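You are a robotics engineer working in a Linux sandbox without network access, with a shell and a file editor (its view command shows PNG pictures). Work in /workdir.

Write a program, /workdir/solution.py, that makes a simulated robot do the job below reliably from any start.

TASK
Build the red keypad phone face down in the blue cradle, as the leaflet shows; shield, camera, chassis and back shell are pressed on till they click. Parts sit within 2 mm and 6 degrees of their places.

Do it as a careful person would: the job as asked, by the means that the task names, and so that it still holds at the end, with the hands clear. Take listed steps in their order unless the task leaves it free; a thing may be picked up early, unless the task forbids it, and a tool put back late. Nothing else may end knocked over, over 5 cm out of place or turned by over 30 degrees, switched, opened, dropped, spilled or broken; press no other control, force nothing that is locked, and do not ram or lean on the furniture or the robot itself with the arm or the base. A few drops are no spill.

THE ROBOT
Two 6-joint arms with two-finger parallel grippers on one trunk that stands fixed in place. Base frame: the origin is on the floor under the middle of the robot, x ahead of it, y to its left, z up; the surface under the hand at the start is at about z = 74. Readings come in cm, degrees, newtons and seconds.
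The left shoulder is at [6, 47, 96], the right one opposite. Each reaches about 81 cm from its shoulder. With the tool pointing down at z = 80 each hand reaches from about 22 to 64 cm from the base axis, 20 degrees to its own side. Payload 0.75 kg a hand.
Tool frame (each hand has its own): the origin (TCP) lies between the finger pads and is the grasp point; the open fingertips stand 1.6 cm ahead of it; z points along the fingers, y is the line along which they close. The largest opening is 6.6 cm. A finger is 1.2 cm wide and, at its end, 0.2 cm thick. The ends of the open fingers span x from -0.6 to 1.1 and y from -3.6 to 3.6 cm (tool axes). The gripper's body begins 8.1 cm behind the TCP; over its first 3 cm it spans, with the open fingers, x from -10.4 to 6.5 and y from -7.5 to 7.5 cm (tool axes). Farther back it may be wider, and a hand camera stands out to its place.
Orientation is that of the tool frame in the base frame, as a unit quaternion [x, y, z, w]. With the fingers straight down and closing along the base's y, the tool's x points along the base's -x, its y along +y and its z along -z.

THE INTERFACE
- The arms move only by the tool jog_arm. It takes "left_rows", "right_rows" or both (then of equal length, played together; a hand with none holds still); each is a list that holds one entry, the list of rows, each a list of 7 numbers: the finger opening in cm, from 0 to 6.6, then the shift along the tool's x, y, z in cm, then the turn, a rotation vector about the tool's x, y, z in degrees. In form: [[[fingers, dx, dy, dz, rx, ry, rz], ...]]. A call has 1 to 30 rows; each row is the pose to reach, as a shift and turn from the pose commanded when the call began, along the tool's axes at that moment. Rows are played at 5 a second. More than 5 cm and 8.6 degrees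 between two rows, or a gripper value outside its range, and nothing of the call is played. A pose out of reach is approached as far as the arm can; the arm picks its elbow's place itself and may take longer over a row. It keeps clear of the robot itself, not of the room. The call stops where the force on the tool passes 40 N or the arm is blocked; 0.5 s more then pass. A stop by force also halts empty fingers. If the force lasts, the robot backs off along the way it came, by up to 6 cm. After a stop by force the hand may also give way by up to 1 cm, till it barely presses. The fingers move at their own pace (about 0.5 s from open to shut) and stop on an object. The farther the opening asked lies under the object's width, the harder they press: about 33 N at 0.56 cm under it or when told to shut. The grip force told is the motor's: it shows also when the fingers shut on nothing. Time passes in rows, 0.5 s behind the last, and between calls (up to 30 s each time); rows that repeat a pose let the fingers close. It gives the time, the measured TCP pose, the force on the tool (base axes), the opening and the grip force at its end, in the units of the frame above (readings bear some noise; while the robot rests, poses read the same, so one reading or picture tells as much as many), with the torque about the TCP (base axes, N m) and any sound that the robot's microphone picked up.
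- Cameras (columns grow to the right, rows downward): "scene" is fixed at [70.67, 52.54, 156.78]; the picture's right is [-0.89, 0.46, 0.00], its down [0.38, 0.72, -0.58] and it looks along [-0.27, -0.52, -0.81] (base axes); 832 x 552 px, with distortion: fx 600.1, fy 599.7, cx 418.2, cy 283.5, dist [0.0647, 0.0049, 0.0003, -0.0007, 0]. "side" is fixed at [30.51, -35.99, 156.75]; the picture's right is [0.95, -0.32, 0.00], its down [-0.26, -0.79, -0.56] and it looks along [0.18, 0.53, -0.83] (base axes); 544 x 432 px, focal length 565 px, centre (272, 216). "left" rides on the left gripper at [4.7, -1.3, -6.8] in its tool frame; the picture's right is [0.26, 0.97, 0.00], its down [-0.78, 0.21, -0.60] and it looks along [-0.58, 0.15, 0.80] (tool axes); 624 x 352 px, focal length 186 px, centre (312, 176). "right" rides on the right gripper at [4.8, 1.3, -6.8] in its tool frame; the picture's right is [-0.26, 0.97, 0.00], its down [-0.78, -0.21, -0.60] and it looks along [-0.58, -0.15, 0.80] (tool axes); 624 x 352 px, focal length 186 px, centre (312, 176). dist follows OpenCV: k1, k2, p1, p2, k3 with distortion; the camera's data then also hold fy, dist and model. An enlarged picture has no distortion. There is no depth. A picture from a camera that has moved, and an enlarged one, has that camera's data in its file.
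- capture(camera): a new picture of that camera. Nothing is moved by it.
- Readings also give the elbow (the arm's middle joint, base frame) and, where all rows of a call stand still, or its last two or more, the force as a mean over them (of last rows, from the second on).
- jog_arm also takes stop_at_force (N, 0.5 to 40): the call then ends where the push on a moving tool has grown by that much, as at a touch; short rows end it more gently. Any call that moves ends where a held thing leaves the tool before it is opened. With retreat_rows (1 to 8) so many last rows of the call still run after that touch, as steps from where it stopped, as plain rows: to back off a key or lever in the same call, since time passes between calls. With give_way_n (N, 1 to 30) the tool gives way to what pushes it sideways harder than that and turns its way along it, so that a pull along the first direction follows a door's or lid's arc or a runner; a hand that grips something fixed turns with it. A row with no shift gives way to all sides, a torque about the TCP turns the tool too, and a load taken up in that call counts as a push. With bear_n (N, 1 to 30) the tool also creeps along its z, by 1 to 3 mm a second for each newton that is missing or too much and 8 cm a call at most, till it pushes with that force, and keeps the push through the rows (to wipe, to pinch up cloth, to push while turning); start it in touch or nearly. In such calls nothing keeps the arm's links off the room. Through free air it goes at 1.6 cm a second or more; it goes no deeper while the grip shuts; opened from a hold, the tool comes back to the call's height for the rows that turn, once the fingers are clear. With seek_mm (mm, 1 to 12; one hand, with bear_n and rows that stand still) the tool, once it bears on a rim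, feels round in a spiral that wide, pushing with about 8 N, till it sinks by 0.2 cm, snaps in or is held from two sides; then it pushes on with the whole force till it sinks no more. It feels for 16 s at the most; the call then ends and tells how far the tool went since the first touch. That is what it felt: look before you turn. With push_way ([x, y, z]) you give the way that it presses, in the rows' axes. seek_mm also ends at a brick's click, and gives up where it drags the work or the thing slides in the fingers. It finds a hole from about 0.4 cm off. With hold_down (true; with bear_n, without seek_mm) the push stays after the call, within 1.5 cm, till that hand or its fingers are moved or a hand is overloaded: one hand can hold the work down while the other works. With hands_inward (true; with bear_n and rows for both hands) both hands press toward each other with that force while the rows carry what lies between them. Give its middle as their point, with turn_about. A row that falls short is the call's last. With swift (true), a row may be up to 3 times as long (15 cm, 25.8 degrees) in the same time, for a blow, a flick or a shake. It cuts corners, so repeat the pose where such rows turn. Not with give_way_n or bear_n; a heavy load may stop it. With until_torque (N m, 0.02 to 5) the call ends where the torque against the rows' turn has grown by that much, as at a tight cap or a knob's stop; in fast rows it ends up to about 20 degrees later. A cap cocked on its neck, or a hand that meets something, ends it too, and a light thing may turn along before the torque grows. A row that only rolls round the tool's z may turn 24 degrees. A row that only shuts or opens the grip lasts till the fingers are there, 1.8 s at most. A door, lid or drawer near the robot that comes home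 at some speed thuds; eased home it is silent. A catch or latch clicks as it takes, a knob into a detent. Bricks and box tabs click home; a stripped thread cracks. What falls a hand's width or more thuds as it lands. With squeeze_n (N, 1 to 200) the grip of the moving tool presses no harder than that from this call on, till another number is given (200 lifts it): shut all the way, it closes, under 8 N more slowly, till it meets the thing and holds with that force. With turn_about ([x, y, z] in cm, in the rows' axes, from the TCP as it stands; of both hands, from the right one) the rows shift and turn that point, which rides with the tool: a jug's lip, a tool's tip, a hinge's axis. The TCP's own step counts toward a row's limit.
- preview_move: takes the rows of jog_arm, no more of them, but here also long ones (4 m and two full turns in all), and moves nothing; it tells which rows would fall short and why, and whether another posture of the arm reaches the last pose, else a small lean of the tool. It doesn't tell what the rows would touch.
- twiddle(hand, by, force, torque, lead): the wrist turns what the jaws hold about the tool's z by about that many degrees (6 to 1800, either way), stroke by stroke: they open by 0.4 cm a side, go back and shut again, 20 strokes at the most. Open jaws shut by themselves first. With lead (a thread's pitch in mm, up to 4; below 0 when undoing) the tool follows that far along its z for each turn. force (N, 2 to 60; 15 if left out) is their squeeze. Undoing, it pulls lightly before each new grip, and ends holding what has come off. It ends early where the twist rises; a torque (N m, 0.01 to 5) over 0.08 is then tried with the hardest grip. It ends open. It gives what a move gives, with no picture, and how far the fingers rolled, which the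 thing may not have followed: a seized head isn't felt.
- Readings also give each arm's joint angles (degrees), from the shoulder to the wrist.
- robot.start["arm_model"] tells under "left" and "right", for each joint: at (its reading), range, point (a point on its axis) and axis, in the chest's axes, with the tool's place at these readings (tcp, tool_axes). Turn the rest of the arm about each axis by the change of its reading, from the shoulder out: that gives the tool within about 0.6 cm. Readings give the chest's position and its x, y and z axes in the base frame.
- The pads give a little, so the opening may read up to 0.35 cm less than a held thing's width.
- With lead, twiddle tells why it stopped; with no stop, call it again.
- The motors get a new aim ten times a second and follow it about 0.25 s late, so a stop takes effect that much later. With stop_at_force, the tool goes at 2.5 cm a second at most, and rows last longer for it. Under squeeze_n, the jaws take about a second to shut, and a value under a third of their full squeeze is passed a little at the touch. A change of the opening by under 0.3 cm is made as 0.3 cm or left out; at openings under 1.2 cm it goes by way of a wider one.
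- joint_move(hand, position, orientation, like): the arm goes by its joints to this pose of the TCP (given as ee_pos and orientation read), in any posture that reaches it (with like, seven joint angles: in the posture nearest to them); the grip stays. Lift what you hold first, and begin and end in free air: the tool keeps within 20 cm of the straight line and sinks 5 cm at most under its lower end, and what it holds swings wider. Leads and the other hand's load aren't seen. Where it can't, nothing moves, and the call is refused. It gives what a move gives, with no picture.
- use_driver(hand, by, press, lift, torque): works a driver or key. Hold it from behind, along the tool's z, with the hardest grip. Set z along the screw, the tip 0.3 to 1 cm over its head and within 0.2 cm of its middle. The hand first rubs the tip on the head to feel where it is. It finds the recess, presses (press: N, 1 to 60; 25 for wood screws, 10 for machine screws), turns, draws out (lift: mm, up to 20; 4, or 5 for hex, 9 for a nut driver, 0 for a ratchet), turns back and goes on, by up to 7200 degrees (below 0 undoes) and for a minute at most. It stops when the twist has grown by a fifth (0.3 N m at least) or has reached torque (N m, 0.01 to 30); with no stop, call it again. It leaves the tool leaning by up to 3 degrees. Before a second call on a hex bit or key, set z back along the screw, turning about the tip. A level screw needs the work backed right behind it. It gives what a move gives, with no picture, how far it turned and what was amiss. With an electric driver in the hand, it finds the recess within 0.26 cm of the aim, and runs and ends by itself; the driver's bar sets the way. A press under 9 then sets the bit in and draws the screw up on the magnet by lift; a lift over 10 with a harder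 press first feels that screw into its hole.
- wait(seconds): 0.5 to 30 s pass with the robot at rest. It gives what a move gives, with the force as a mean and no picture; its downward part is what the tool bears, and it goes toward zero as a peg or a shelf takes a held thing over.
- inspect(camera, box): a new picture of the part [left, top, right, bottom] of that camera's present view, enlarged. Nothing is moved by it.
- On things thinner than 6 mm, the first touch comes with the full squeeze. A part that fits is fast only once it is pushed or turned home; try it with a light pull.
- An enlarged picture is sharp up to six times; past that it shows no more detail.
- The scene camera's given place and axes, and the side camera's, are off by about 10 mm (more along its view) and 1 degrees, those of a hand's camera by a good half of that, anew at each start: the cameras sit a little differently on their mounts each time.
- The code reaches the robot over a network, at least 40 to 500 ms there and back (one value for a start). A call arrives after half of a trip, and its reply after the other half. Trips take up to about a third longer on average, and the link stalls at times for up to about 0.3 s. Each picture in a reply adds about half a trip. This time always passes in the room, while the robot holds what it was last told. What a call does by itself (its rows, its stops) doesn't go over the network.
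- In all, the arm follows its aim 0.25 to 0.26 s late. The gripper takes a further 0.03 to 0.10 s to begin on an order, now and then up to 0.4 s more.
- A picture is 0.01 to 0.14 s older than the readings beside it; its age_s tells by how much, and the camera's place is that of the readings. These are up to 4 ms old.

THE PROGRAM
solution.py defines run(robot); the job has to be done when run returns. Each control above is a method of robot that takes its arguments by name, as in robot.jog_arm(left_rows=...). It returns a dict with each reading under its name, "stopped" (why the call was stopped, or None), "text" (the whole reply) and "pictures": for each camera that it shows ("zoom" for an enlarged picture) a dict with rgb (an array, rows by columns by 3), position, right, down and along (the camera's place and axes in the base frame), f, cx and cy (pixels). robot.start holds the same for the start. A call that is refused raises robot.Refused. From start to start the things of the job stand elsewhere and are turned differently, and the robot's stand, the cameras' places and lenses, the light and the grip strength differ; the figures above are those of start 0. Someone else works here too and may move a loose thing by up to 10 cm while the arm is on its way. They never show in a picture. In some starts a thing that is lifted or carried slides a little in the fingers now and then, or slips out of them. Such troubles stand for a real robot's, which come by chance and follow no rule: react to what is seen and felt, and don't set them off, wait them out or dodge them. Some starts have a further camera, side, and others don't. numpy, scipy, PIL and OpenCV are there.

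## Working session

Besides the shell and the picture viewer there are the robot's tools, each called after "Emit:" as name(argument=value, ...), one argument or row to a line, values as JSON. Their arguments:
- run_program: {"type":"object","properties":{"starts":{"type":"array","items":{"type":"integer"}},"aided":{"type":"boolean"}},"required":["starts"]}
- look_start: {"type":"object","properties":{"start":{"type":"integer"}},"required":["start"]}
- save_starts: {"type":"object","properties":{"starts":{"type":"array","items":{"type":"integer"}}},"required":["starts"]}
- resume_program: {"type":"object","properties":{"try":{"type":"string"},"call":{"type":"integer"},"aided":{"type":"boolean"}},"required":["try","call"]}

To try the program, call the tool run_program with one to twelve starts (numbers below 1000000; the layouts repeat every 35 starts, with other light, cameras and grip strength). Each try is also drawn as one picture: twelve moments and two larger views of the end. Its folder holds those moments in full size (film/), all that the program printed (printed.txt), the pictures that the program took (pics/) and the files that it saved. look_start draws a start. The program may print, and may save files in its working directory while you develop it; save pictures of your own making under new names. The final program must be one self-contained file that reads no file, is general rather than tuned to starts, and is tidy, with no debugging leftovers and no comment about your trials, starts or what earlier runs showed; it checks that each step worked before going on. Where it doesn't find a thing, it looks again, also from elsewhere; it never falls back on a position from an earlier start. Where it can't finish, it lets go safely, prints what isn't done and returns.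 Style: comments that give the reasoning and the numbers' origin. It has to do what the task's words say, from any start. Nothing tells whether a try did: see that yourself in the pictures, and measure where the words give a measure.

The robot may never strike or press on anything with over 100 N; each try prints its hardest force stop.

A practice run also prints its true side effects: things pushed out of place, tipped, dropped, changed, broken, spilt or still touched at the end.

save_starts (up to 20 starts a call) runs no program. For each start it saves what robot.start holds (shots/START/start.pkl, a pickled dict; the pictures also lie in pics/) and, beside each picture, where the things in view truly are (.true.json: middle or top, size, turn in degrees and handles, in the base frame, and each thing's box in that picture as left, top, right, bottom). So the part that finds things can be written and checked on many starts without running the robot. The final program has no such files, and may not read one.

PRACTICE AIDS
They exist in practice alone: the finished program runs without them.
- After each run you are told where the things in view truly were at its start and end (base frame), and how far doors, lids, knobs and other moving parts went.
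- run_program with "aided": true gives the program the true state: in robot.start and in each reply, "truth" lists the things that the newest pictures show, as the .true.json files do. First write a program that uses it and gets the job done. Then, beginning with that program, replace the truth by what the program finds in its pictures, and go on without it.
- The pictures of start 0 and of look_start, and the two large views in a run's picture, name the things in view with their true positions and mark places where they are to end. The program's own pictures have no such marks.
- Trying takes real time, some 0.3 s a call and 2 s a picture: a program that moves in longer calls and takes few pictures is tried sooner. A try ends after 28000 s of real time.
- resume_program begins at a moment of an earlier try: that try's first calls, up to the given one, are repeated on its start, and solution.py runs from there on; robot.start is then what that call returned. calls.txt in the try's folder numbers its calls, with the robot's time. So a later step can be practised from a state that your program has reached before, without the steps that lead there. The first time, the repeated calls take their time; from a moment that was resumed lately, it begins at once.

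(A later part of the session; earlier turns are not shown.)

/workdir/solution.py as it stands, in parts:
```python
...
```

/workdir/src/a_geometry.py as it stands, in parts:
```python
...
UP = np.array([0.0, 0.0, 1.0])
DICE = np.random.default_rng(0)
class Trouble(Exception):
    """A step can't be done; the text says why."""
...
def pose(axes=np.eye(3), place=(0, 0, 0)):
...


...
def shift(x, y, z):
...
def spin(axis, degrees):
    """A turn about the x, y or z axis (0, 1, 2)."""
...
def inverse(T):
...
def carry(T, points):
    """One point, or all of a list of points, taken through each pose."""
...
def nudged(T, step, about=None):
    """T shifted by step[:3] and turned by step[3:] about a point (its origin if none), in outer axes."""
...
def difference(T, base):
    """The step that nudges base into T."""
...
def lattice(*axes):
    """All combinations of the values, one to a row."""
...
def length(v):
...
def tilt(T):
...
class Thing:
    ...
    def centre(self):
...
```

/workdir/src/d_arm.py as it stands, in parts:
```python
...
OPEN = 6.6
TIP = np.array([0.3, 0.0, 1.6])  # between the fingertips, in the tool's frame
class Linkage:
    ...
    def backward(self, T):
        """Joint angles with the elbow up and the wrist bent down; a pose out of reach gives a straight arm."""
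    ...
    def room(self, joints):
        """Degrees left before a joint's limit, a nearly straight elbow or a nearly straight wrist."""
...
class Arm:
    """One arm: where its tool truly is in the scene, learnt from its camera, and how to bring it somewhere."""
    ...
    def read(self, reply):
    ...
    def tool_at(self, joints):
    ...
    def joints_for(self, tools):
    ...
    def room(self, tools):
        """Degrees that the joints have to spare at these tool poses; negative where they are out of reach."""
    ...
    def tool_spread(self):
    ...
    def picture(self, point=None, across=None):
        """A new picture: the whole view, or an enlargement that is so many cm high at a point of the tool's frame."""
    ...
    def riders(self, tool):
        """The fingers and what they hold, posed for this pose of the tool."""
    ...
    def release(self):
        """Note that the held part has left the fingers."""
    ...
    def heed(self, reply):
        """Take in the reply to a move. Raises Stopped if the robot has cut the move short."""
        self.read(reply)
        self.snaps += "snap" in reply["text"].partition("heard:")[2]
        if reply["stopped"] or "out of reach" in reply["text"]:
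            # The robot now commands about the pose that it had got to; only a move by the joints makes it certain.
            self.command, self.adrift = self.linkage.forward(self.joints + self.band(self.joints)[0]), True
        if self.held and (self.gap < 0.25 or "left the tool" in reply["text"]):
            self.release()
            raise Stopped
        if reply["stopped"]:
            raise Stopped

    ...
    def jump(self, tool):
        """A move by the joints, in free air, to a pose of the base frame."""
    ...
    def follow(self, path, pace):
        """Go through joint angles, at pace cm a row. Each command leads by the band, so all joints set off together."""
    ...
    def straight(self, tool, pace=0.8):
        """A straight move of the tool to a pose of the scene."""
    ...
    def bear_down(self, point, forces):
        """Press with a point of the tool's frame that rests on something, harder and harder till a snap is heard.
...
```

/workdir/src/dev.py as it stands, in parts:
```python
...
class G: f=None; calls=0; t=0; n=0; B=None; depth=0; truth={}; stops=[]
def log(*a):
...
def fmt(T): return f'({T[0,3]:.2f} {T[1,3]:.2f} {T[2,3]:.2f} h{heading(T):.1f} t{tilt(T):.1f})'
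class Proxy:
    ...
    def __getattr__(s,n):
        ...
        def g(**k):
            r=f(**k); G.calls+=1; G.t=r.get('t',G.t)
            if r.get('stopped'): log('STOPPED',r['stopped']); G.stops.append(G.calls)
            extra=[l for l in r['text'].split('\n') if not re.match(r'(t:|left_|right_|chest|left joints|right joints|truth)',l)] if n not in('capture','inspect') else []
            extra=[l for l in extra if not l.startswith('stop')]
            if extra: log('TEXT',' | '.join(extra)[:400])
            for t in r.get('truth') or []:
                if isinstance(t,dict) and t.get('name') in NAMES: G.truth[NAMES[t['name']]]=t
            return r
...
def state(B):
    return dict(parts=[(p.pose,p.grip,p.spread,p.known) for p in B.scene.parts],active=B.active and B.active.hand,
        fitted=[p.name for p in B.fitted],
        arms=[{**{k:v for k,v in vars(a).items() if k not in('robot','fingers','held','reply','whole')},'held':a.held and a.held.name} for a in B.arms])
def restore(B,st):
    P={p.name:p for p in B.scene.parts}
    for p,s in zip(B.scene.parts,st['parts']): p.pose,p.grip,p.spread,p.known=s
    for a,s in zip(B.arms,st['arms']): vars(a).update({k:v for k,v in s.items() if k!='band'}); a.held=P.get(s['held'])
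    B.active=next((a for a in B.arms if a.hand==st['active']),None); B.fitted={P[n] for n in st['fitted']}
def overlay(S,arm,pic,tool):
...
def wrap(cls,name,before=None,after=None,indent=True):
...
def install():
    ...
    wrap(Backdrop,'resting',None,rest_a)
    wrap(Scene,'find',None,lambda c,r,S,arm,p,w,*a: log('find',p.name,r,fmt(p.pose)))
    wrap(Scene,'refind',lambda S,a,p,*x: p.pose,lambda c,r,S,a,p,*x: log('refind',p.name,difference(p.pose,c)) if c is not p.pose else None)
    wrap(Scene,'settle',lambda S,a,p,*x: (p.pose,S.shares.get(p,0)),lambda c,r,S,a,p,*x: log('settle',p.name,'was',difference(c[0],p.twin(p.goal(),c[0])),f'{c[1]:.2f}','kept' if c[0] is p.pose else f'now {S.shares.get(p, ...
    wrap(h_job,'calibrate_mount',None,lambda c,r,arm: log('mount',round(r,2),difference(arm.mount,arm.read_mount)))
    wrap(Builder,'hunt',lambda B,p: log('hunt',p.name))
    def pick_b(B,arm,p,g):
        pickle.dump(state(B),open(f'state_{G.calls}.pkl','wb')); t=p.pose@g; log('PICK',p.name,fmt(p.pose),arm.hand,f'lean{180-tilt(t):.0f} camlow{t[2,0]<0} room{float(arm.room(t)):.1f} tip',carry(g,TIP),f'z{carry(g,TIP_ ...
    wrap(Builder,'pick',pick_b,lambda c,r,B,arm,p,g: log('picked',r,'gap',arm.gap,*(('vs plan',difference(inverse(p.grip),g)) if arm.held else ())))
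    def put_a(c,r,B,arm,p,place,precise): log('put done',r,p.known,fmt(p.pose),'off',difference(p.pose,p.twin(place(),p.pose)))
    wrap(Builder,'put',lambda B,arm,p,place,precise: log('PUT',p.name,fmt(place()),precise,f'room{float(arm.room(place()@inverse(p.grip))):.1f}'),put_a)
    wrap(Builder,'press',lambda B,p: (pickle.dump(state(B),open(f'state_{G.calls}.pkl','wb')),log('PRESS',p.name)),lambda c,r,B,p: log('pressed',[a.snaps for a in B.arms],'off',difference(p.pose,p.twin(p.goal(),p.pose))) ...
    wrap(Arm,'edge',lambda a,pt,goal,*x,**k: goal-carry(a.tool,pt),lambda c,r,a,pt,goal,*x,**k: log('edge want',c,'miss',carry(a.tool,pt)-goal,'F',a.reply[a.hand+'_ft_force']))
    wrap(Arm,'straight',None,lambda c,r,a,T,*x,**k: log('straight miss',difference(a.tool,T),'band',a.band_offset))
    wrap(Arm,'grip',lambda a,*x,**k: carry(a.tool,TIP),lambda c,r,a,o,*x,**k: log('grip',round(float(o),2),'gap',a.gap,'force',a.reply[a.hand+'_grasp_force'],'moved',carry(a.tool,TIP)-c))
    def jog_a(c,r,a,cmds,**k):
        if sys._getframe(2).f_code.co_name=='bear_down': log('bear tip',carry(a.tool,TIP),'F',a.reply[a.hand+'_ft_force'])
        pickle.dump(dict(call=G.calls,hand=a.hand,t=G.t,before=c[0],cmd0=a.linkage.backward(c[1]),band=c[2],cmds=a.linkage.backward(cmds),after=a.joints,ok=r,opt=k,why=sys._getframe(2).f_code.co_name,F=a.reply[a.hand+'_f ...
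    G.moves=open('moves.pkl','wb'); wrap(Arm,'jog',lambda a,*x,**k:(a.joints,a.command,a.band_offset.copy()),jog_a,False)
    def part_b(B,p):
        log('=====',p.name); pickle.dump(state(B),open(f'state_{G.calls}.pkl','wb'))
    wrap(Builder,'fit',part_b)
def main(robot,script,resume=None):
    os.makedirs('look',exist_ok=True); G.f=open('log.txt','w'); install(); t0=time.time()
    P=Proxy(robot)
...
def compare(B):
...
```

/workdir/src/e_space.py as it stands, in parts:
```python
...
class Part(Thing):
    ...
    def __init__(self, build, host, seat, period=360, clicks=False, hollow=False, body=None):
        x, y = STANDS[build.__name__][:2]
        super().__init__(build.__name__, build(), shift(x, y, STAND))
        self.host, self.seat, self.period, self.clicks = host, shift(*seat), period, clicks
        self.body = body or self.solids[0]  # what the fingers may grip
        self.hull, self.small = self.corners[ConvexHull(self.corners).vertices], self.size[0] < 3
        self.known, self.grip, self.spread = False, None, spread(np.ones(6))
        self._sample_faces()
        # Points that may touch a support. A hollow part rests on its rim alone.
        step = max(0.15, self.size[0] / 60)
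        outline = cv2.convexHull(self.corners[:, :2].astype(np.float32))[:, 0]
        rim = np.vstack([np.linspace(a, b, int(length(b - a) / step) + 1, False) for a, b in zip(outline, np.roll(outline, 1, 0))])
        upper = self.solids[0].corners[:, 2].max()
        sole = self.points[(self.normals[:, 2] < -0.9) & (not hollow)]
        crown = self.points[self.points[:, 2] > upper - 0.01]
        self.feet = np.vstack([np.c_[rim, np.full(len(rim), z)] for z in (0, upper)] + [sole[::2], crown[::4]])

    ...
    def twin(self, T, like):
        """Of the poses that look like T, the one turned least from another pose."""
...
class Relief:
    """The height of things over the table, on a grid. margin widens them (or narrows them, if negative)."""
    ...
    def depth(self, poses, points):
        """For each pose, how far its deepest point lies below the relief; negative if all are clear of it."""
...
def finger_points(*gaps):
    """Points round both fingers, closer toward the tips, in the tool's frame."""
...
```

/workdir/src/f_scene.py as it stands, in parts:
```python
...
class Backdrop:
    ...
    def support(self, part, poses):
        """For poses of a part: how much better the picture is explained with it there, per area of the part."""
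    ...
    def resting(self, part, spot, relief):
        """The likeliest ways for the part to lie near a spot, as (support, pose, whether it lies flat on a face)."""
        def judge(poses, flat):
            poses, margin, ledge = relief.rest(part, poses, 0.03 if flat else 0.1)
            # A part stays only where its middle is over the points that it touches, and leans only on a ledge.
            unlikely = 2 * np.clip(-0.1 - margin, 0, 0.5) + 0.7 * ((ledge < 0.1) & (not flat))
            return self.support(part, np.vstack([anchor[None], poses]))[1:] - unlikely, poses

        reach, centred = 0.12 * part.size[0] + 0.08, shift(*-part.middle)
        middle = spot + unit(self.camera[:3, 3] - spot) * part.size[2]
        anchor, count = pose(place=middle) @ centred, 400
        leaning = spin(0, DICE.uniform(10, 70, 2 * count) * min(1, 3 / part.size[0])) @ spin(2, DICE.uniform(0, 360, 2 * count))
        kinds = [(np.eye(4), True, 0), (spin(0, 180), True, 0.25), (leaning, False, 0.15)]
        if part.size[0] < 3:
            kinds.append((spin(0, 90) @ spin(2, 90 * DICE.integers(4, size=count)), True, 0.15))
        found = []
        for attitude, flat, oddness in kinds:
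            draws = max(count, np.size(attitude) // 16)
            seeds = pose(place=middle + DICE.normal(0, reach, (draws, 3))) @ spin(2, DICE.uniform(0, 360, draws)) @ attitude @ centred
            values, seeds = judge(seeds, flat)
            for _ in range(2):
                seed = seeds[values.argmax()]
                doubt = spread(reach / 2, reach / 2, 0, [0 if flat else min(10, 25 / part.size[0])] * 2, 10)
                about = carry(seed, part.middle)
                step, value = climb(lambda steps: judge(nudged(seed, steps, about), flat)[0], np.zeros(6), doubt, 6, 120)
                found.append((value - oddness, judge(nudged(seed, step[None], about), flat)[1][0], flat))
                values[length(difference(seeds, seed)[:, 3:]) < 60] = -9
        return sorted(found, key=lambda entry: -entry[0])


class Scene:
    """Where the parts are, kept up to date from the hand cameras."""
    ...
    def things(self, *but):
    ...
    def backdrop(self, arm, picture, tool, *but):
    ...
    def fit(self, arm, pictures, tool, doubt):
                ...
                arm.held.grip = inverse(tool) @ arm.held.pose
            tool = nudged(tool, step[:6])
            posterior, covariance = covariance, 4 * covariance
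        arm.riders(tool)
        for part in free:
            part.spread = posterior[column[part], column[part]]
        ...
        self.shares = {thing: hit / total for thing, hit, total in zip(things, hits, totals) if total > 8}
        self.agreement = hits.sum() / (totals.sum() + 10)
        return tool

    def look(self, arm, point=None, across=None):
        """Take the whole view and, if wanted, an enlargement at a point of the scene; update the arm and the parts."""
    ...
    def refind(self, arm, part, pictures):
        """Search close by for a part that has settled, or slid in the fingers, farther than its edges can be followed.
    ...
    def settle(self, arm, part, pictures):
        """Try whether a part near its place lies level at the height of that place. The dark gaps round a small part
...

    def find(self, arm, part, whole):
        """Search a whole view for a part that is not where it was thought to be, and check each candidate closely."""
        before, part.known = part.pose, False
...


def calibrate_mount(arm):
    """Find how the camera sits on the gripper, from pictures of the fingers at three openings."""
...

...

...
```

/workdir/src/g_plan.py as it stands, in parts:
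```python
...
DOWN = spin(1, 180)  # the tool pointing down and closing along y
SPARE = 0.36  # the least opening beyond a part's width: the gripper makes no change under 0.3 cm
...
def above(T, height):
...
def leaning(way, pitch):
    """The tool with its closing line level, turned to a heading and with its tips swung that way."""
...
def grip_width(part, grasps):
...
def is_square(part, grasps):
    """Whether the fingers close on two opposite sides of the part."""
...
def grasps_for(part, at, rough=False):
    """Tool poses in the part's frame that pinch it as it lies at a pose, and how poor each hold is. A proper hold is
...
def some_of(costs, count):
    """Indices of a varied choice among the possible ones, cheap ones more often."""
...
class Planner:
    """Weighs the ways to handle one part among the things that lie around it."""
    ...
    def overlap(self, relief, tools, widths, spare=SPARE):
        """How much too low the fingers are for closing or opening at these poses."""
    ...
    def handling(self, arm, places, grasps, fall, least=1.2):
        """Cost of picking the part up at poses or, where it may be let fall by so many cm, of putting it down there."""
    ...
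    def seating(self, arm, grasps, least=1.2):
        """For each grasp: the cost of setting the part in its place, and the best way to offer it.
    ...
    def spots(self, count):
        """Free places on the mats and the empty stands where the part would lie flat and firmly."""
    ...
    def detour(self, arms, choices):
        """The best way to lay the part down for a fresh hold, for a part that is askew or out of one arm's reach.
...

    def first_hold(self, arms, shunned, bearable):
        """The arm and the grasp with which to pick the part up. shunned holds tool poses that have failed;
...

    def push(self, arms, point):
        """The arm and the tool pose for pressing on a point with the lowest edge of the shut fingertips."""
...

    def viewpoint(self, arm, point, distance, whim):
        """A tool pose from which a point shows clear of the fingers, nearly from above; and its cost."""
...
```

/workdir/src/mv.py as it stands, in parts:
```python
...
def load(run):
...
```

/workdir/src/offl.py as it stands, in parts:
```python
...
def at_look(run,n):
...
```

```bash
cd /workdir && sed -i 's/self.gap < 0.25 or "left/self.gap < 0.1 or "left/' src/d_arm.py && cat > src/h_job.py <<'EOF'
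from g_plan import *

# ------------------------------------------------------------------ the job

HOVER = 3.0  # height from which a part or its place is first looked at closely
SQUEEZE = 14  # N; the parts weigh a few grams, and the pads sink in under a hard grip


class Builder:
    def __init__(self, robot):
        self.scene, self.arms = Scene(), [Arm(robot, hand) for hand in ("left", "right")]
        self.active = None  # the arm that is over the bench; the other one is parked
        self.taken_from = None
        self.fitted = []

    # ---- getting about

    @staticmethod
    def parking(arm):
        """A pose of the base frame, high and near the shoulder, that leaves the bench to the other arm."""
        return pose(place=arm.linkage.shoulder + [19, -5 * arm.side, 6]) @ DOWN

    def travel(self, arm, joints):
        """Go by the joints, lifted just enough to clear everything, so that a part that slips has a short fall."""
        if self.active not in (None, arm):
            self.park()
        self.active = arm
        if arm.adrift or (arm.tool[2, 3] < 5 and arm.gap < OPEN - 0.3 and not arm.held):
            # Empty fingers may still be among the parts, so they open no wider than it takes to get free.
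            arm.opening = 0 if arm.held else min(arm.gap + SPARE, OPEN)
            arm.straight(above(arm.tool, 2.5))
        if arm.adrift:
            arm.jump(above(arm.command, 1))
        arm.opening = 0 if arm.held else OPEN
        tools = arm.tool_at(np.linspace(arm.joints, joints, 25))
        points = [BODY_POINTS, finger_points(arm.gap, arm.gap if arm.held else OPEN)[::4]]
        if arm.held:
            points.append(carry(arm.held.grip, arm.held.feet[::3]))
        lift = Relief(self.scene.things(), 1.2).depth(tools, np.vstack(points)) + 2
        # Rise and sink at 45 degrees at most between neighbouring points.
        lift = np.clip(np.max(lift - length(tools[:, None, :3, 3] - tools[:, :3, 3]), 1), 0, 25)
        up, down = above(tools[0], np.linspace(0, lift[0], 4)), above(tools[-1], np.linspace(lift[-1], 0, 4))
        path = arm.joints_for(np.vstack([up[1:], above(tools, lift), down[1:]]))
        arm.follow(np.clip(path, *(arm.linkage.limits + [1, -1]).T), 1.8 if arm.held else 2.5)

    def park(self):
        arm = self.active
        if arm and arm.fixes:
            self.travel(arm, arm.linkage.backward(self.parking(arm)))
        elif arm:
            arm.jump(self.parking(arm))
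        self.active = None

    @staticmethod
    def insist(step, *arguments):
        """Do a step, afresh if the robot has cut a move short."""
        for _ in range(3):
            with suppress(Stopped):
                return step(*arguments)
        raise Trouble("the arm keeps meeting something")

    # ---- finding things

    def find_bench(self, arm):
        """Calibrate an arm's camera, and find the bench from high above with it."""
        self.park()
        self.active, arm.base = arm, shift(48, 4, 74)  # the middle of the stretch of table that both arms reach
        for x, y, way in ((33, 12, 0), (36, 18, -15), (30, 6, 15), (38, 8, 0), (33, 22, -25)):
            arm.jump(shift(x, y * arm.side, 103) @ leaning(180 + way * arm.side, -36))
            if arm.mount is arm.read_mount and calibrate_mount(arm) < 0.7:
                arm.mount = arm.read_mount
            elif self.scene.look(arm):
                return
        raise Trouble(f"the {arm.hand} camera does not find the cradle")

    def view(self, point, distance=17, whim=0.0):
        """Look at a point of the scene with whichever arm suits; gives the arm and its pictures, if any."""
        planner = Planner(self.scene, None)
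        offers = [(*planner.viewpoint(arm, point, distance, whim), arm) for arm in self.arms if arm.fixes]
        cost, tool, arm = min(offers, key=lambda offer: offer[0] + 2 * (offer[2] is not self.active))
        if not np.isfinite(cost):
            return arm, None
        self.travel(arm, arm.joints_for(tool))
        return arm, self.scene.look(arm)

    def hunt(self, part, everywhere=True):
        """Find a part: first where it was last, then all over the bench, and once more from other sides."""
        last = part.centre() * [1, 1, 0] + MAT * UP
        stations = lattice([-15, -5, 6], np.arange(-24, 25, 12), [MAT])
        stations = stations[np.argsort(length(stations - last))]
        views = [(last, 17, 0), (last, 14, 3)]
        views += everywhere * [(point, distance, whim) for distance, whim in ((17, 0), (15, 3)) for point in (*stations, last)]
        for view in views:
            arm, pictures = self.view(*view)
            if pictures and self.scene.find(arm, part, pictures[0]):
                return
        if everywhere:
            raise Trouble(f"the {part.name} is nowhere to be seen")

    def survey(self):
        """Find every part. Large ones come first, so that they aren't mistaken for small ones of their colour."""
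        parts = sorted(self.scene.parts, key=lambda part: -part.size[0] * part.size[1])
        for arm in self.arms:
            self.insist(arm.jump, self.parking(arm))
        for arm in self.arms[::-1]:
            self.insist(self.find_bench, arm)
            for part in parts:
                if not part.known and part.pose[1, 3] * arm.side > 0:
                    self.insist(self.hunt, part, False)
        for part in parts:
            if not part.known:
                self.insist(self.hunt, part)

    def check(self, arm, part, across=None):
        """A close look at a part; if it isn't quite where it should be, search around there. False if it isn't seen."""
        pictures = self.scene.look(arm, part.centre(), across or 2.2 + 0.6 * part.size[1])
        if not pictures:
            return False
        if self.scene.shares.get(part, 0) < 0.75:
            self.scene.refind(arm, part, pictures)
        if part is not arm.held:
            self.scene.review(arm, part, pictures)
        # With the right pose 0.6 to 0.85 of a part's edges are found, with a wrong one seldom more than a third.
        return self.scene.shares.get(part, 1) > 0.45

    # ---- fine moves

    @staticmethod
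    def line_up(arm, tool, within):
        """Come down to 1.3 cm over a pose, again if need be, till the tool is turned as wanted within so many degrees."""
        for attempt in range(4):
            if attempt:
                arm.straight(above(tool, 2.5))
            arm.straight(above(tool, 1.3))
            if length(difference(tool, arm.tool)[3:]) < within:
                return

    @staticmethod
    def sink(arm, tool, heights, within):
        """Go down over a pose by fine moves. At the last height, go on till the fingertips are within so many cm.
        False if they stay much farther off."""
        goals = carry(tool, TIP) + np.outer([*heights, *heights[-1:] * 6], UP)
        for number, goal in enumerate(goals):
            miss = (carry(arm.tool, TIP) - goal) / (within * np.array([1, 1, 1.5 + 0.3 * heights[-1] / within]))
            if number >= len(heights) and length(miss) < 1 + 0.15 * (number - len(heights)):
                return True
            arm.edge(TIP, goal)
        return length(carry(arm.tool, TIP) - goals[-1]) < 3 * within

    @staticmethod
    def land(arm, tool, within):
        """Go down the last bit to a pose at which the held part touches. False if it has caught on something."""
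        for height in (0.1, -0.02, -0.02, -0.04):
            arm.edge(TIP, carry(tool, TIP) + height * UP, touching=True)
            miss = carry(arm.tool, TIP) - carry(tool, TIP)
            if miss[2] < 0.06 and length(miss[:2]) < within:
                return True
        # The lowest wall of a pocket is 1.3 mm high.
        return miss[2] < (0.12 if length(miss[:2]) > within else 0.18)

    # ---- handling

    def pick(self, arm, part, grasp):
        """Take a part and lift it, unless it isn't where the grasp was planned for or the fingers close on it badly."""
        planned, width, square = part.pose, float(grip_width(part, grasp)), is_square(part, grasp)
        self.travel(arm, arm.joints_for(above(part.pose @ grasp, HOVER)))
        for stage in range(2):
            part.known = self.check(arm, part)
            if not part.known or length(carry(part.pose, part.hull) - carry(planned, part.hull)).max() > 0.25 + 0.02 * width:
                return
            if stage == 0:
                planner, tool = Planner(self.scene, part), part.pose @ grasp
                spare = next((s for s in (1.1, 0.8, 0.55) if planner.overlap(planner.roomy, tool[None], [width], s) < 0), SPARE)
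                arm.opening = min(width + spare, OPEN)
                self.line_up(arm, tool, 1.0)
        tool = part.pose @ grasp
        if not self.sink(arm, tool, (0.6, 0.2, 0), 0.05):
            return
        arm.grip(0, 1.2, squeeze_n=SQUEEZE)
        # Under this squeeze the opening reads 0.03 to 0.15 cm less than the part's width.
        if not (width - 0.35 if square else 0.12) < arm.gap < width + 0.08 or (carry(arm.tool, TIP) - carry(tool, TIP))[2] < -0.17:
            return
        # The fingers centre the part between them and turn it square to their tips.
        grip = inverse(arm.tool) @ part.pose
        skew = square * np.degrees((grip[:3, :3] @ grasp[:3, 1])[0])
        grip = nudged(grip, [0, -carry(grip, part.body.middle)[1], 0, 0, 0, skew], TIP)
        self.taken_from, lifted = arm.tool @ grip, above(arm.tool, 1.5)
        part.known = False
        arm.straight(lifted)
        # A hand that has stayed down has hold of something fixed as well.
        if arm.gap > 0.1 and arm.tool[2, 3] > lifted[2, 3] - 1.0:
            arm.held, part.grip, part.known = part, grip, True
            part.spread = self.scene.LOOSE / (4 if square else 1)
            self.in_hand(arm)

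    def in_hand(self, arm, across=None):
        """Look at the held part, which updates its pose in the fingers. False if it isn't seen there."""
        arm.riders(arm.tool)
        self.hold_seen = self.check(arm, arm.held, across)
        return self.hold_seen

    def put(self, arm, place, precise):
        """Lower the held part to a pose and let it go; place gives the pose, which follows the latest look.
        If the part slips so that the move must be planned anew, it stays in the hand."""
        part, planned, seen = arm.held, arm.held.grip, self.hold_seen
        self.travel(arm, arm.joints_for(above(place() @ inverse(part.grip), HOVER)))
        for stage in range(5):
            if not self.in_hand(arm, 3 + 0.6 * part.size[1]) and seen:
                return
            slip = difference(part.grip, planned)
            if length(slip[:3]) > 0.3 or length(slip[3:]) > 6:
                return
            planner, tool = Planner(self.scene, part), place() @ inverse(part.grip)
            tool = above(tool, np.clip(planner.overlap(planner.tight, tool[None], [arm.gap])[0], 0, 0.3))
            if stage == 0:
                self.line_up(arm, tool, 0.6 if precise and not part.small else 1.2)
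            elif stage == 1 and precise:
                self.sink(arm, tool, (0.9, 0.65), 0.1)
            else:
                # What is left of the tool's turn can't be mended now, so aim the part's middle rather than the fingertips.
                turned = arm.tool[:3, :3]
                tool = pose(turned, carry(tool @ part.grip, part.middle) - turned @ carry(part.grip, part.middle))
                self.sink(arm, tool, (0.45, 0.28) if precise else (0.6, 0.25), 0.035 if precise else 0.2)
                if self.land(arm, tool, 0.1 if precise else 0.5) or not precise or stage == 4:
                    break
                arm.straight(above(tool, 0.9), 0.5)
        width = grip_width(part, inverse(part.grip))
        spare = next((s for s in (0.8, 0.55) if planner.overlap(planner.tight, tool[None], [width], s) < 0.02), SPARE)
        arm.release()
        arm.grip(max(width + spare, arm.gap + SPARE + 0.1))
        arm.straight(above(arm.tool, 2.0), 0.5)
        arm.grip(min(width + 2.5, OPEN))
        # A part that isn't plainly in its place is sought afresh, from another side.
        part.known, part.spread = precise, self.scene.LOOSE
        part.known = precise and self.check(arm, part) and self.seated(part, 0.22 if part.clicks else 0.11)

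    def deliver(self, arm, bearable):
        """Put the held part in its place or, if this hold won't do for that, where it can be taken afresh."""
        part = arm.held
        planner, grasp = Planner(self.scene, part), inverse(part.grip)[None]
        (cost,), (offer,) = planner.seating(arm, grasp, 0.3)
        if self.hold_seen and cost < bearable:
            return self.put(arm, lambda: part.goal() @ offer, True)
        spot = planner.detour(self.arms, [(arm, grasp, np.zeros(1))])[3]
        return self.put(arm, lambda: self.taken_from if spot is None else spot, False)

    def press(self, part):
        """Press on the middle of a part with the shut fingertips: till it clicks, or lightly to settle it."""
        top = part.high * UP
        point = carry(part.pose, top)
        arm, tool, edge = Planner(self.scene, part).push(self.arms, point)
        self.travel(arm, arm.joints_for(above(tool, HOVER)))
        part.known = self.check(arm, part)
        if not part.known or not self.seated(part, 0.3):
            return
        arm.opening = 0
        tool = pose(place=carry(part.pose, top) - point) @ tool
        self.line_up(arm, tool, 2)
        part.known = False
        if self.sink(arm, tool, (0.6, 0.25), 0.07):
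            arm.edge(TIP, carry(tool, TIP), touching=True)
            arm.bear_down(edge, (12, 20, 27, 33) if part.clicks else (5,))
        arm.straight(above(arm.tool, 3))
        arm.grip(OPEN)
        part.known, part.spread = True, self.scene.LOOSE
        part.known = self.check(arm, part)

    # ---- fitting

    @staticmethod
    def seated(part, within):
        """Whether a part lies no farther from its place than this, sideways, and about as level and low as that allows.
        The pockets leave 0.5 mm all round, and a part that has caught on a wall lies at least twice as far to one side."""
        off = difference(part.pose, part.twin(part.goal(), part.pose))
        radius = part.size[:2].max() / 2
        aside = length(off[:2]) + 0.7 * radius * abs(np.radians(off[5]))
        rise = 0.045 if within < 0.2 else 0.14
        return bool(aside < within and length(off[3:5]) < 1 + np.degrees(rise / radius) and abs(off[2]) < 2.2 * rise + 0.15 / radius)

    def snaps(self):
        return sum(arm.snaps for arm in self.arms)

    def fit(self, part):
        """Bring one part into its place. Each round goes on from what is known of the part by then."""
        tried, presses, snaps = [], 0, self.snaps()
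        for _ in range(70):
            # The more holds have failed, the more awkward a direct way to the place may be.
            bearable = 9 + 3 * len(tried)
            with suppress(Stopped):
                if self.active and self.active.held:
                    self.deliver(self.active, bearable)
                elif part.clicks and self.snaps() > snaps:
                    part.pose, part.known, part.spread = part.twin(part.goal(), part.pose), True, self.scene.LYING / 4
                    return
                elif not part.known:
                    self.hunt(part)
                elif not part.clicks and self.seated(part, 0.16 if presses else 0.11):
                    return
                elif self.seated(part, 0.3) and presses < 1 + part.clicks:
                    presses += 1
                    self.press(part)
                else:
                    arm, grasp = Planner(self.scene, part).first_hold(self.arms, tried, bearable)
                    tried, presses = tried + [part.pose @ grasp], 0
                    self.pick(arm, part, grasp)
        raise Trouble(f"the {part.name} does not go into its place")

    def confirm(self, parts):
        """Make sure that loose parts are still in their places, before they get covered."""
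        arm, pictures = self.view(parts[0].host.centre(), 15)
        for part in parts:
            part.known = bool(pictures) and self.check(arm, part) and self.seated(part, 0.16)

    def build(self):
        self.survey()
        loose = []
        for part in self.scene.parts:
            if part.covers:
                self.insist(self.confirm, loose)
                for earlier in [earlier for earlier in loose if not earlier.known]:
                    self.fit(earlier)
                loose = []
            self.fit(part)
            self.fitted.append(part)
            loose += [part] * (part.host is not self.scene.bench and not part.clicks and not part.covers)

    def finish(self):
        """Put back a part that is still held, and take the hand away."""
        while self.active and self.active.held:
            self.put(self.active, lambda: self.taken_from, False)
        self.park()


def run(robot):
    builder = Builder(robot)
    try:
        builder.build()
    except Trouble as trouble:
        missing = ", ".join(part.name for part in builder.scene.parts if part not in builder.fitted)
        print(f"Stopped, as {trouble}. Not fitted: {missing}.")
    with suppress(Trouble):
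        builder.insist(builder.finish)
EOF
```

```text
(no output)
```

```bash
cd /workdir && cat > /tmp/ed.py <<'EOF'
def sub(path, old, new):
    path='/workdir/src/'+path
    s=open(path).read()
    assert s.count(old)==1, (path, old, s.count(old))
    open(path,'w').write(s.replace(old,new))
def between(path, a, b, new):
    path='/workdir/src/'+path
    s=open(path).read(); i=s.index(a); j=s.index(b,i) if b else len(s)
    open(path,'w').write(s[:i]+new+s[j:])
EOF
cp /tmp/ed.py src/ed.py; ./py - <<'EOF'
from ed import *
p='h_job.py'
between(p,'        if arm.adrift or (arm.tool','        tools = arm.tool_at(np.linspace','''        relief = Relief(self.scene.things(), 1.2)
        if arm.opening == 0 and not arm.held:
            arm.grip(arm.gap + 0.5)
        # Among the parts there is no room to open the fingers wide.
        if arm.adrift or (not arm.held and relief.depth(arm.tool, finger_points(arm.gap, OPEN)) > -0.3):
            arm.straight(above(arm.tool, 2.5))
        if arm.adrift:
            arm.jump(above(arm.command, 1))
        arm.opening = 0 if arm.held else OPEN
''')
sub(p,'lift = Relief(self.scene.things(), 1.2).depth(','lift = relief.depth(')
sub(p,'        self.taken_from = None\n','        self.taken_from, self.hold_seen = None, False\n')
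sub(p,'            if part.covers:\n','            if part.covers and loose:\n')
sub(p,'[part] * (part.host is not self.scene.bench and not part.clicks and not part.covers)','[part] * (not part.clicks)')
sub(p,'self.view(parts[0].host.centre(), 15)','self.view(2 * UP, 15)')
sub('e_space.py','''        self.hull, self.small = self.corners[ConvexHull(self.corners).vertices], self.size[0] < 3
''','''        self.hull = self.corners[ConvexHull(self.corners).vertices]
        self.small, self.covers = self.size[0] < 3, self.size[0] > 10
''')
p='f_scene.py'
sub(p,'''        self.agreement = hits.sum() / (totals.sum() + 10)
''','''        still = [thing is not arm.held for thing in things]
        self.agreement = hits @ still / (totals @ still + 10)
''')
sub(p,'''        kinds = [(np.eye(4), True, 0), (spin(0, 180), True, 0.25), (leaning, False, 0.15)]
        if part.size[0] < 3:
''','''        kinds = [(np.eye(4), True, 0), (spin(0, 180), True, 0.25 if part.small else 0.6), (leaning, False, 0.15)]
        if part.small:
''')
sub(p,'''            values, seeds = judge(seeds, flat)
''','''            if not flat and not part.small:
                # A large part leans only a little, and so looks much like one of the flat poses found so far.
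                steps = DICE.normal(0, 1, (2, count, 6)) * [0.4, 0.4, 0, 10, 10, 6]
                seeds = np.vstack([nudged(entry[1], some, carry(entry[1], part.middle)) for entry, some in zip(found, steps)])
            values, seeds = judge(seeds, flat)
''')
between(p,'    def find(self, arm, part, whole):','def calibrate_mount','''    def orient(self, arm, part, pictures, like):
        """Once a part's outline is placed, its small marks tell its ends and its faces apart. If they don't,
        it is taken to be turned as in another pose, or else upright."""
        turns = spin(2, [0, 90, 180, 270])
        turns = np.vstack([turns, spin(0, 180) @ turns]) if part.small else turns
        ways = part.pose @ pose(place=part.middle) @ turns @ pose(place=-part.middle)
        merits = self.backdrop(arm, pictures[-1], arm.tool, part).support(part, ways)
        best = np.argmax(merits + 0.025 * np.sum(ways[:, :3, :3] * like[:3, :3], (1, 2)) + 0.03 * ways[:, 2, 2])
        part.pose = part.twin(ways[best], like)
        if best:
            part.spread = part.spread + self.LYING
            self.fit(arm, pictures, arm.tool, arm.tool_spread())

    def review(self, arm, part, pictures, like=None):
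        """Weigh the readings of a lying part that its edges alone leave open."""
        self.orient(arm, part, pictures, part.pose if like is None else like)
        if length(part.pose[:3, 3] - part.goal()[:3, 3]) < 0.6 and tilt(part.pose) < 30:
            self.settle(arm, part, pictures)

    def find(self, arm, part, whole):
        """Search a whole view for a part that is not where it was thought to be, and check each candidate closely."""
        before, part.known = part.pose, False
        relief = Relief(self.things(), -0.05)
        for spot in self.backdrop(arm, whole, arm.tool_at(whole.joints)).spots(part)[:3]:
            close = arm.picture(carry(inverse(arm.tool), spot), 2 + 1.3 * part.size[0])
            value, found, flat = self.backdrop(arm, close, arm.tool).resting(part, spot, relief)[0]
            if value > 0.8:
                part.pose, part.known = found, True
                for _ in range(2):
                    part.spread = self.LYING if flat else self.LOOSE
                    self.fit(arm, [whole, close], arm.tool, arm.tool_spread())
                self.review(arm, part, [whole, close], before)
                if self.shares.get(part, 0) > 0.5:
                    return True
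                part.pose, part.known = before, False
        return False


''')
p='g_plan.py'
between(p,'    def first_hold(','    def push(','''    def first_hold(self, arms, tried, bearable):
        """The arm and the grasp with which to pick the part up. tried holds the tool poses of earlier attempts;
        a direct way to the part's place is taken if its cost is bearable. For a part that lies hemmed in,
        rough holds are weighed as well, and at last those where a finger grazes something."""
        part, offers, easiest = self.part, [], np.inf
        for rough, self.graze in ((False, -0.03), (True, -0.03), (False, 0.3), (True, 0.3)):
            grasps, holds = grasps_for(part, part.pose, rough)
            for tool in tried:
                off = difference(part.pose @ grasps, tool)
                holds = holds + 4 * np.exp(-length(off[:, :3]) - length(off[:, 3:]) / 20)
            choices = []
            for arm in arms:
                costs = holds + 10 * rough + self.handling(arm, part.pose, grasps, 0)
                able = some_of(costs, 3000)
                if len(able):
                    choices.append((arm, grasps[able], costs[able]))
                    easiest = min(easiest, costs.min())
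                if len(able) and not rough:
                    few = some_of(costs, 6000 // len(part.offers()[0]))
                    totals = costs[few] + self.seating(arm, grasps[few])[0]
                    offers.append((totals.min(), arm, grasps[few][totals.argmin()]))
            if choices and not any(offer[0] < bearable for offer in offers):
                offers.append(self.detour(arms, choices)[:3])
            offers = [offer for offer in offers if np.isfinite(offer[0])]
            if offers and easiest < 14:
                break
        if not offers:
            raise Trouble(f"no hand can take hold of the {part.name} where it lies")
        return min(offers, key=lambda offer: offer[0])[1:]

''')
p='dev.py'
sub(p,"        fitted=[p.name for p in B.fitted],","        fitted=[p.name for p in B.fitted],misc=(B.taken_from,B.hold_seen),")
sub(p,"B.fitted={P[n] for n in st['fitted']}","B.fitted=[P[n] for n in st['fitted']]; B.taken_from,B.hold_seen=st.get('misc',(None,False))")
sub(p,"log('picked',r,'gap'","log('picked',bool(arm.held),p.known,'gap'")
between(p,"    def put_a(","    wrap(Builder,'press'","""    def put_b(B,arm,place,precise):
        p=arm.held; log('PUT',p.name,fmt(place()),precise,f'room{float(arm.room(place()@inverse(p.grip))):.1f}'); return p
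    def put_a(p,r,B,arm,place,precise): log('put done' if not arm.held else 'put REPLAN',precise,p.known,fmt(p.pose),'off',difference(p.pose,p.twin(p.goal() if precise else place(),p.pose)))
    wrap(Builder,'put',put_b,put_a)
    wrap(Builder,'check',None,lambda c,r,B,arm,p,*x: r or log('CHECK FAILED',p.name,B.scene.shares.get(p)))
    wrap(Scene,'look',None,lambda c,r,S,*x: r or log('LOOK FAILED'),False)
    wrap(Scene,'orient',lambda S,a,p,*x: p.pose,lambda c,r,S,a,p,*x: log('ORIENT',p.name,fmt(c),'->',fmt(p.pose)) if length(difference(p.twin(p.pose,c),c)[3:])>30 else None)
    wrap(Builder,'confirm',lambda B,ps: log('confirm'),lambda c,r,B,ps: log('confirmed',*[f'{p.name}:{p.known}{difference(p.pose,p.twin(p.goal(),p.pose))[:3]}' for p in ps]))
    f0=Builder.land
    def land(*a): r=f0(*a); log('land' if r else 'land CAUGHT',carry(a[0].tool,TIP)-carry(a[1],TIP)); return r
    Builder.land=staticmethod(land)
""")
sub(p,"'miss',carry(a.tool,pt)-goal,'F',a.reply[a.hand+'_ft_force'])","'miss',carry(a.tool,pt)-goal,'F',G.reply[a.hand+'_ft_force'])")
sub(p,"'force',a.reply[a.hand+'_grasp_force']","'force',G.reply[a.hand+'_grasp_force']")
sub(p,"log('bear tip',carry(a.tool,TIP),'F',a.reply[a.hand+'_ft_force'])","log('bear tip',carry(a.tool,TIP),'F',G.reply[a.hand+'_ft_force'])")
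sub(p,"F=a.reply[a.hand+'_ft_force']","F=G.reply[a.hand+'_ft_force']")
sub(p,"r=f(**k); G.calls+=1;","r=G.reply=f(**k); G.calls+=1;")
sub(p,"if not l.startswith('stop')]","if not l.startswith('stop')]")
sub(p,"""        log('=====',p.name);""","""        log('=====',p.name);""")
EOF
cat > mk.py <<'EOF'
# usage: mk.py  -> dev stub, whole job;  mk.py FIRST LAST [state.pkl]  -> dev stub that fits parts FIRST..LAST-1
import sys,os
if len(sys.argv)==1:
    body='''    try: B.build()
    except dev.Trouble as t: print('TROUBLE',t); dev.log('TROUBLE',t)
    B.insist(B.finish)'''; r=None
else:
    a,b=sys.argv[1:3]; r=os.path.abspath(sys.argv[3]) if len(sys.argv)>3 else None
    body=f'''    if {r is None}: B.survey()
    for p in B.scene.parts[{a}:{b}]: B.fit(p)'''
open('/workdir/solution.py','w').write(f'''import sys; sys.path.insert(0,'/workdir/src')
import dev
def script(B):
{body}
def run(robot): dev.main(robot,script,{r!r})
''')
EOF
./py - <<'EOF'
from ed import *
sub('dev.py',"    wrap(Builder,'fit',part_b)\n","    wrap(Builder,'fit',part_b)\n    wrap(Builder,'survey',None,lambda c,r,B: compare(B))\n")
EOF
cat src/offl.py; cat py; grep -n "board" runs/026_start23/log.txt | grep -E "resting|find" | cut -c1-200 | tail -8; grep -a -h "shield" runs/026*/log.txt | grep -a -E "resting" | grep -a -E "^[^(]*\([^)]*t1[78]" | cut -c1-160; grep -a -l "find shield True.*t17" runs/026*/log.txt
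```

```text
# offline helpers: rebuild a Builder from a saved look
import sys,glob,pickle,os; sys.path.insert(0,'/workdir/src')
import dev
from h_job import *
class R:
    Refused=Exception
    def __init__(s,run): s.start=pickle.load(open(f'/workdir/runs/{run}/start.pkl','rb'))
_B={}
def builder(run):
    if run not in _B: _B[run]=Builder(R(run))
    return _B[run]
def at_state(run,n):
    B=builder(run); dev.restore(B,pickle.load(open(f'/workdir/runs/{run}/state_{n}.pkl','rb'))); return B
def at_look(run,n):
    f=n if isinstance(n,str) else glob.glob(f'/workdir/runs/{run}/look/{n:03}*.pkl')[0]
    d=pickle.load(open(f,'rb')); B=builder(run); dev.restore(B,d['state'])
    return B,next(a for a in B.arms if a.hand==d['hand']),[dev.unpack(p) for p in d['pics']],d
def part(B,n): return next(p for p in B.scene.parts if p.name==n)
#!/bin/bash
PYTHONPATH=$PYTHONPATH:/workdir/src OPENBLAS_NUM_THREADS=1 exec python3 "$@"
14:[19 24]   resting board [ 6.56 -9.96  1.1 ] 2.89(6.49 -10.04 1.10 h1.0 t0.0) 2.00(6.52 -10.06 1.10 h-179.4 t0.0) 1.90(6.24 -10.02 1.54 h-90.0 t180.0)
17:[19 24]  find board True (6.53 -10.00 1.11 h-0.0 t0.0)
513:[487 654]    resting board [10.9  -6.73  0.39] 1.69(5.21 -6.82 1.39 h-2.6 t0.0) 1.21(7.98 -6.74 1.38 h-3.0 t4.7) 1.19(6.20 -6.85 1.39 h178.1 t0.0)
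516:[487 654]   find board True (5.34 -6.74 1.39 h-0.4 t0.9)
524:[496 666]    resting board [ 7.23 -7.2   0.4 ] 1.66(5.43 -6.84 1.25 h-3.4 t3.5) 1.39(5.63 -6.83 1.38 h178.0 t9.6) 1.01(5.42 -6.88 1.10 h-1.5 t0.0)
527:[496 666]   find board True (5.46 -6.91 0.82 h-1.2 t16.4)
[574 684]    resting shield [-2.34 -0.15  2.41] 1.83(-2.25 -0.06 2.73 h-1.8 t180.0) 1.83(-2.25 -0.06 2.73 h-173.8 t180.0) 1.66(-2.29 -0.01 2.35 h-6.0 t7.6)
runs/026_start4/log.txt
```

```bash
cd /workdir && sed -n 510,527p runs/026_start23/log.txt | cut -c1-140; grep -a -n -B3 -A12 "resting shield \[-2.34" runs/026_start4/log.txt | cut -c1-170; ls runs/026_start23/look | grep r.pkl | tail -4
```

```text
[482 650]  hunt board
[483 652]   straight miss [ 0.09 -0.08 -0.18 -0.07 -0.09 -0.1 ] band [ 0.05 -0.48 -0.17 -0.06  0.41 -0.  ]
[486 654]   fit#178 l agr0.74 inn [-0.02 -0.02 -0.01 -0.09 -0.05 -0.08] keypa0.86 micro0.84
[487 654]    resting board [10.9  -6.73  0.39] 1.69(5.21 -6.82 1.39 h-2.6 t0.0) 1.21(7.98 -6.74 1.38 h-3.0 t4.7) 1.19(6.20 -6.85 1.39 h178.1
[487 654]    fit#180 l agr0.74 inn [-0.    0.   -0.01 -0.01  0.02  0.02] keypa0.86 micro0.85
[487 654]    fit#181 l agr0.74 inn [ 0.    0.   -0.01 -0.01  0.03  0.02] keypa0.86 micro0.85
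[487 654]   find board True (5.34 -6.74 1.39 h-0.4 t0.9)
[487 654]  PICK board (5.34 -6.74 1.39 h-0.4 t0.9) left lean38 camlowFalse room2.0 tip [ 4.28 -0.    0.05] z-0.24 w4.70
[490 659]   fit#182 l agr0.58 inn [-0.05  0.04  0.02 -0.25  0.01  0.14] board0.51
[491 663]   straight miss [ 0.05 -0.3   0.05 -0.65  0.08  0.25] band [ 0.03 -0.07  0.04 -0.19  0.06 -0.08]
[493 663]   fit#183 l agr0.57 inn [ 0.09 -0.04 -0.02  0.12  0.22 -0.14] board0.49
[493 663]  picked False gap 5.81
[493 663]  hunt board
[495 666]   fit#184 l agr0.73 inn [ 0.   -0.01  0.   -0.01 -0.07 -0.04] 
[496 666]    resting board [ 7.23 -7.2   0.4 ] 1.66(5.43 -6.84 1.25 h-3.4 t3.5) 1.39(5.63 -6.83 1.38 h178.0 t9.6) 1.01(5.42 -6.88 1.10 h-1.5
[496 666]    fit#186 l agr0.73 inn [-0.01 -0.01  0.    0.04 -0.03  0.02] 
[496 666]    fit#187 l agr0.76 inn [-0.01 -0.01  0.    0.02 -0.02  0.01] 
[496 666]   find board True (5.46 -6.91 0.82 h-1.2 t16.4)
602-[569 679]  hunt shield
603-[570 681]   straight miss [-0.13  0.02 -0.43  0.19  0.5  -0.03] band [ 0.02 -0.32 -0.01 -0.23  0.01  0.16]
604-[573 684]   fit#198 l agr0.71 inn [ 0.02 -0.02  0.01 -0.02  0.02  0.  ] 
605:[574 684]    resting shield [-2.34 -0.15  2.41] 1.83(-2.25 -0.06 2.73 h-1.8 t180.0) 1.83(-2.25 -0.06 2.73 h-173.8 t180.0) 1.66(-2.29 -0.01 2.35 h-6.0 t7.6)
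606-[574 684]    fit#200 l agr0.73 inn [-0.01  0.   -0.    0.01 -0.03  0.  ] 
607-[574 684]    fit#201 l agr0.73 inn [-0.01  0.    0.    0.01 -0.02 -0.  ] 
608-[574 684]   find shield True (-2.23 -0.02 2.73 h-37.4 t179.6)
609-[574 684]  PICK shield (-2.23 -0.02 2.73 h-37.4 t179.6) left lean6 camlowFalse room17.9 tip [-0.07  0.    0.23] z0.17 w2.60
610-[578 693]   fit#202 l agr0.71 inn [ 0.03 -0.01  0.02 -0.05  0.14  0.03] housi0.73 micro0.83 board0.69 shiel0.78
611-[579 696]   straight miss [-0.23  0.01 -0.13  0.25  0.13 -0.24] band [ 0.    0.05 -0.19 -0.01  0.07 -0.  ]
612-[581 696]   fit#203 l agr0.67 inn [-0.03 -0.01 -0.02 -0.02 -0.01  0.05] housi0.72 micro0.81 board0.68 shiel0.68
613-[582 698]   edge want [ 0.24 -0.02 -0.53] miss [ 0.03 -0.11 -0.06] F [-4.1, 4.4, 0.9]
614-[583 699]   edge want [-0.03  0.11 -0.34] miss [-0.06 -0.03 -0.02] F [2.0, -2.0, 1.1]
615-[584 700]   edge want [ 0.06  0.03 -0.18] miss [-0.02  0.01  0.01] F [0.4, -0.8, 1.7]
616-[585 702]   grip 0.0 gap 2.56 force 13.2
617-[586 703]   straight miss [ 0.15 -0.03 -0.14  0.01 -0.1   0.42] band [ 0.   -0.06 -0.07 -0.01  0.07 -0.11]
151r.pkl
160r.pkl
179r.pkl
185r.pkl
```

```bash
cd /workdir && cat > /tmp/t1.py <<'EOF'
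from offl import *
import time
for run,n,nw in (('026_start23',179,180),('026_start23',185,186),('026_start4',199,200)):
    for rep in range(4):
        B,arm,pics,d=at_look(run,nw); S=B.scene
        dd=pickle.load(open(f'/workdir/runs/{run}/look/{n}r.pkl','rb')); p=part(B,dd['part']); p.known=False; before=p.goal()
        S.backdrop(arm,pics[0],arm.tool); t=time.time()
        R=S.backdrop(arm,pics[1],arm.tool).resting(p,dd['spot'],Relief(S.things(),-0.05))
        v,p.pose,flat=R[0]; p.known=True
        for _ in range(2):
            p.spread=S.LYING if flat else S.LOOSE; S.fit(arm,pics,arm.tool,arm.tool_spread())
        a=dev.fmt(p.pose); S.review(arm,p,pics,before)
        print(run,n,' '.join(f'{v:.2f}{dev.fmt(T)}' for v,T,_ in R[:2]),'->',a,dev.fmt(p.pose),round(S.shares.get(p,0),2),f'{time.time()-t:.1f}s')
EOF
./py /tmp/t1.py
```

```text
026_start23 179 1.65(5.93 -6.88 1.25 h177.3 t3.5) 0.99(6.17 -6.84 1.39 h178.1 t0.0) -> (6.04 -6.81 1.22 h-176.6 t8.0) (6.12 -6.82 1.19 h3.6 t8.8) 0.43 1.6s
026_start23 179 1.49(6.78 -6.82 1.35 h176.0 t2.2) 0.55(8.22 -8.19 1.10 h165.5 t0.0) -> (6.99 -6.78 1.33 h-179.8 t3.6) (6.99 -6.78 1.33 h-179.8 t3.6) 0.56 1.3s
026_start23 179 2.27(5.41 -6.69 1.47 h1.7 t7.3) 1.51(5.39 -6.78 1.10 h0.1 t0.0) -> (5.40 -6.74 1.35 h4.3 t9.0) (5.40 -6.74 1.35 h4.3 t9.0) 0.64 1.4s
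026_start23 179 1.68(6.39 -6.71 1.35 h-176.4 t3.3) 0.85(6.59 -6.99 1.10 h179.1 t0.0) -> (6.66 -6.68 1.47 h-175.8 t8.7) (6.66 -6.68 1.47 h-175.8 t8.7) 0.59 1.3s
026_start23 185 1.75(5.42 -6.87 1.28 h-3.3 t1.5) 1.39(5.48 -6.82 1.46 h178.0 t14.5) -> (5.46 -6.91 0.83 h-1.2 t16.6) (5.46 -6.91 0.83 h-1.2 t16.6) 0.78 1.3s
026_start23 185 2.17(5.44 -6.99 0.70 h-0.2 t16.7) 1.14(5.45 -6.83 1.28 h176.8 t3.9) -> (5.48 -6.93 0.72 h-1.2 t16.5) (5.48 -6.93 0.72 h-1.2 t16.5) 0.78 1.2s
026_start23 185 2.09(5.41 -6.81 1.40 h-1.2 t17.7) 1.25(5.49 -6.85 1.28 h177.9 t1.7) -> (5.46 -6.92 0.81 h-1.2 t16.8) (5.46 -6.92 0.81 h-1.2 t16.8) 0.78 1.2s
026_start23 185 1.74(5.42 -6.88 1.26 h-3.0 t2.2) 1.27(5.47 -6.85 1.28 h177.9 t1.7) -> (5.46 -6.91 0.82 h-1.2 t16.5) (5.46 -6.91 0.82 h-1.2 t16.5) 0.78 1.3s
026_start4 199 1.95(-2.25 -0.06 2.36 h-178.7 t8.3) 1.71(-2.24 -0.06 2.73 h90.0 t180.0) -> (-2.28 -0.05 2.25 h180.0 t8.8) (-2.27 -0.04 2.25 h-0.2 t8.3) 0.83 1.2s
026_start4 199 1.95(-2.24 -0.05 2.36 h0.1 t8.2) 1.71(-2.24 -0.06 2.73 h0.9 t180.0) -> (-2.28 -0.05 2.26 h0.0 t9.0) (-2.28 -0.05 2.26 h0.0 t9.0) 0.8 1.0s
026_start4 199 1.92(-2.26 -0.07 2.32 h-0.6 t9.7) 1.71(-2.24 -0.06 2.73 h90.0 t180.0) -> (-2.28 -0.06 2.23 h0.0 t9.0) (-2.28 -0.06 2.23 h0.0 t9.0) 0.8 1.1s
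026_start4 199 1.93(-2.27 -0.06 2.30 h179.4 t8.6) 1.71(-2.24 -0.06 2.73 h0.0 t180.0) -> (-2.29 -0.06 2.22 h-180.0 t8.9) (-2.28 -0.05 2.22 h-0.2 t8.6) 0.83 1.3s
```

```bash
cd /workdir && cat src/sheet.py src/raw.py; python3 src/sheet.py 026_start23 181 187
```

```text
import sys,cv2; sys.path.insert(0,'/workdir/src')
from plot import grid
import glob,numpy as np
d=glob.glob(f'/workdir/runs/{sys.argv[1]}')[0]; half=[a for a in sys.argv[2:] if a in('z','w')]
ims=[cv2.imread(f'{d}/look/{int(n):03}.jpg') for n in sys.argv[2:] if n not in('z','w')]
if half: ims=[cv2.putText(i[:,-624:].copy() if half[0]=='z' else i[:,:624].copy(),n,(4,40),0,.55,(0,255,255)) for i,n in zip(ims,[a for a in sys.argv[2:] if a not in half])]
grid(ims,2 if half else 1,'/workdir/v/a.png')
# raw.py RUN N.. : plain enlargements (last picture of each look) -> v/a.png
import sys,cv2,pickle,glob; sys.path.insert(0,'/workdir/src')
from plot import grid
import numpy as np
d=glob.glob(f'/workdir/runs/{sys.argv[1]}')[0]; ims=[]
for n in sys.argv[2:]:
    w=n.endswith('w'); n=n.rstrip('w')
    f=glob.glob(f'{d}/look/{int(n):03}*.pkl')[0]; im=cv2.imdecode(pickle.load(open(f,'rb'))['pics'][0 if w else -1]['png'],1)[...,::-1]
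    ims.append(cv2.putText((255*(im/255.)**0.65).astype(np.uint8).copy(),n,(4,16),0,.55,(0,255,255)))
grid(ims,2,'/workdir/v/a.png')
```

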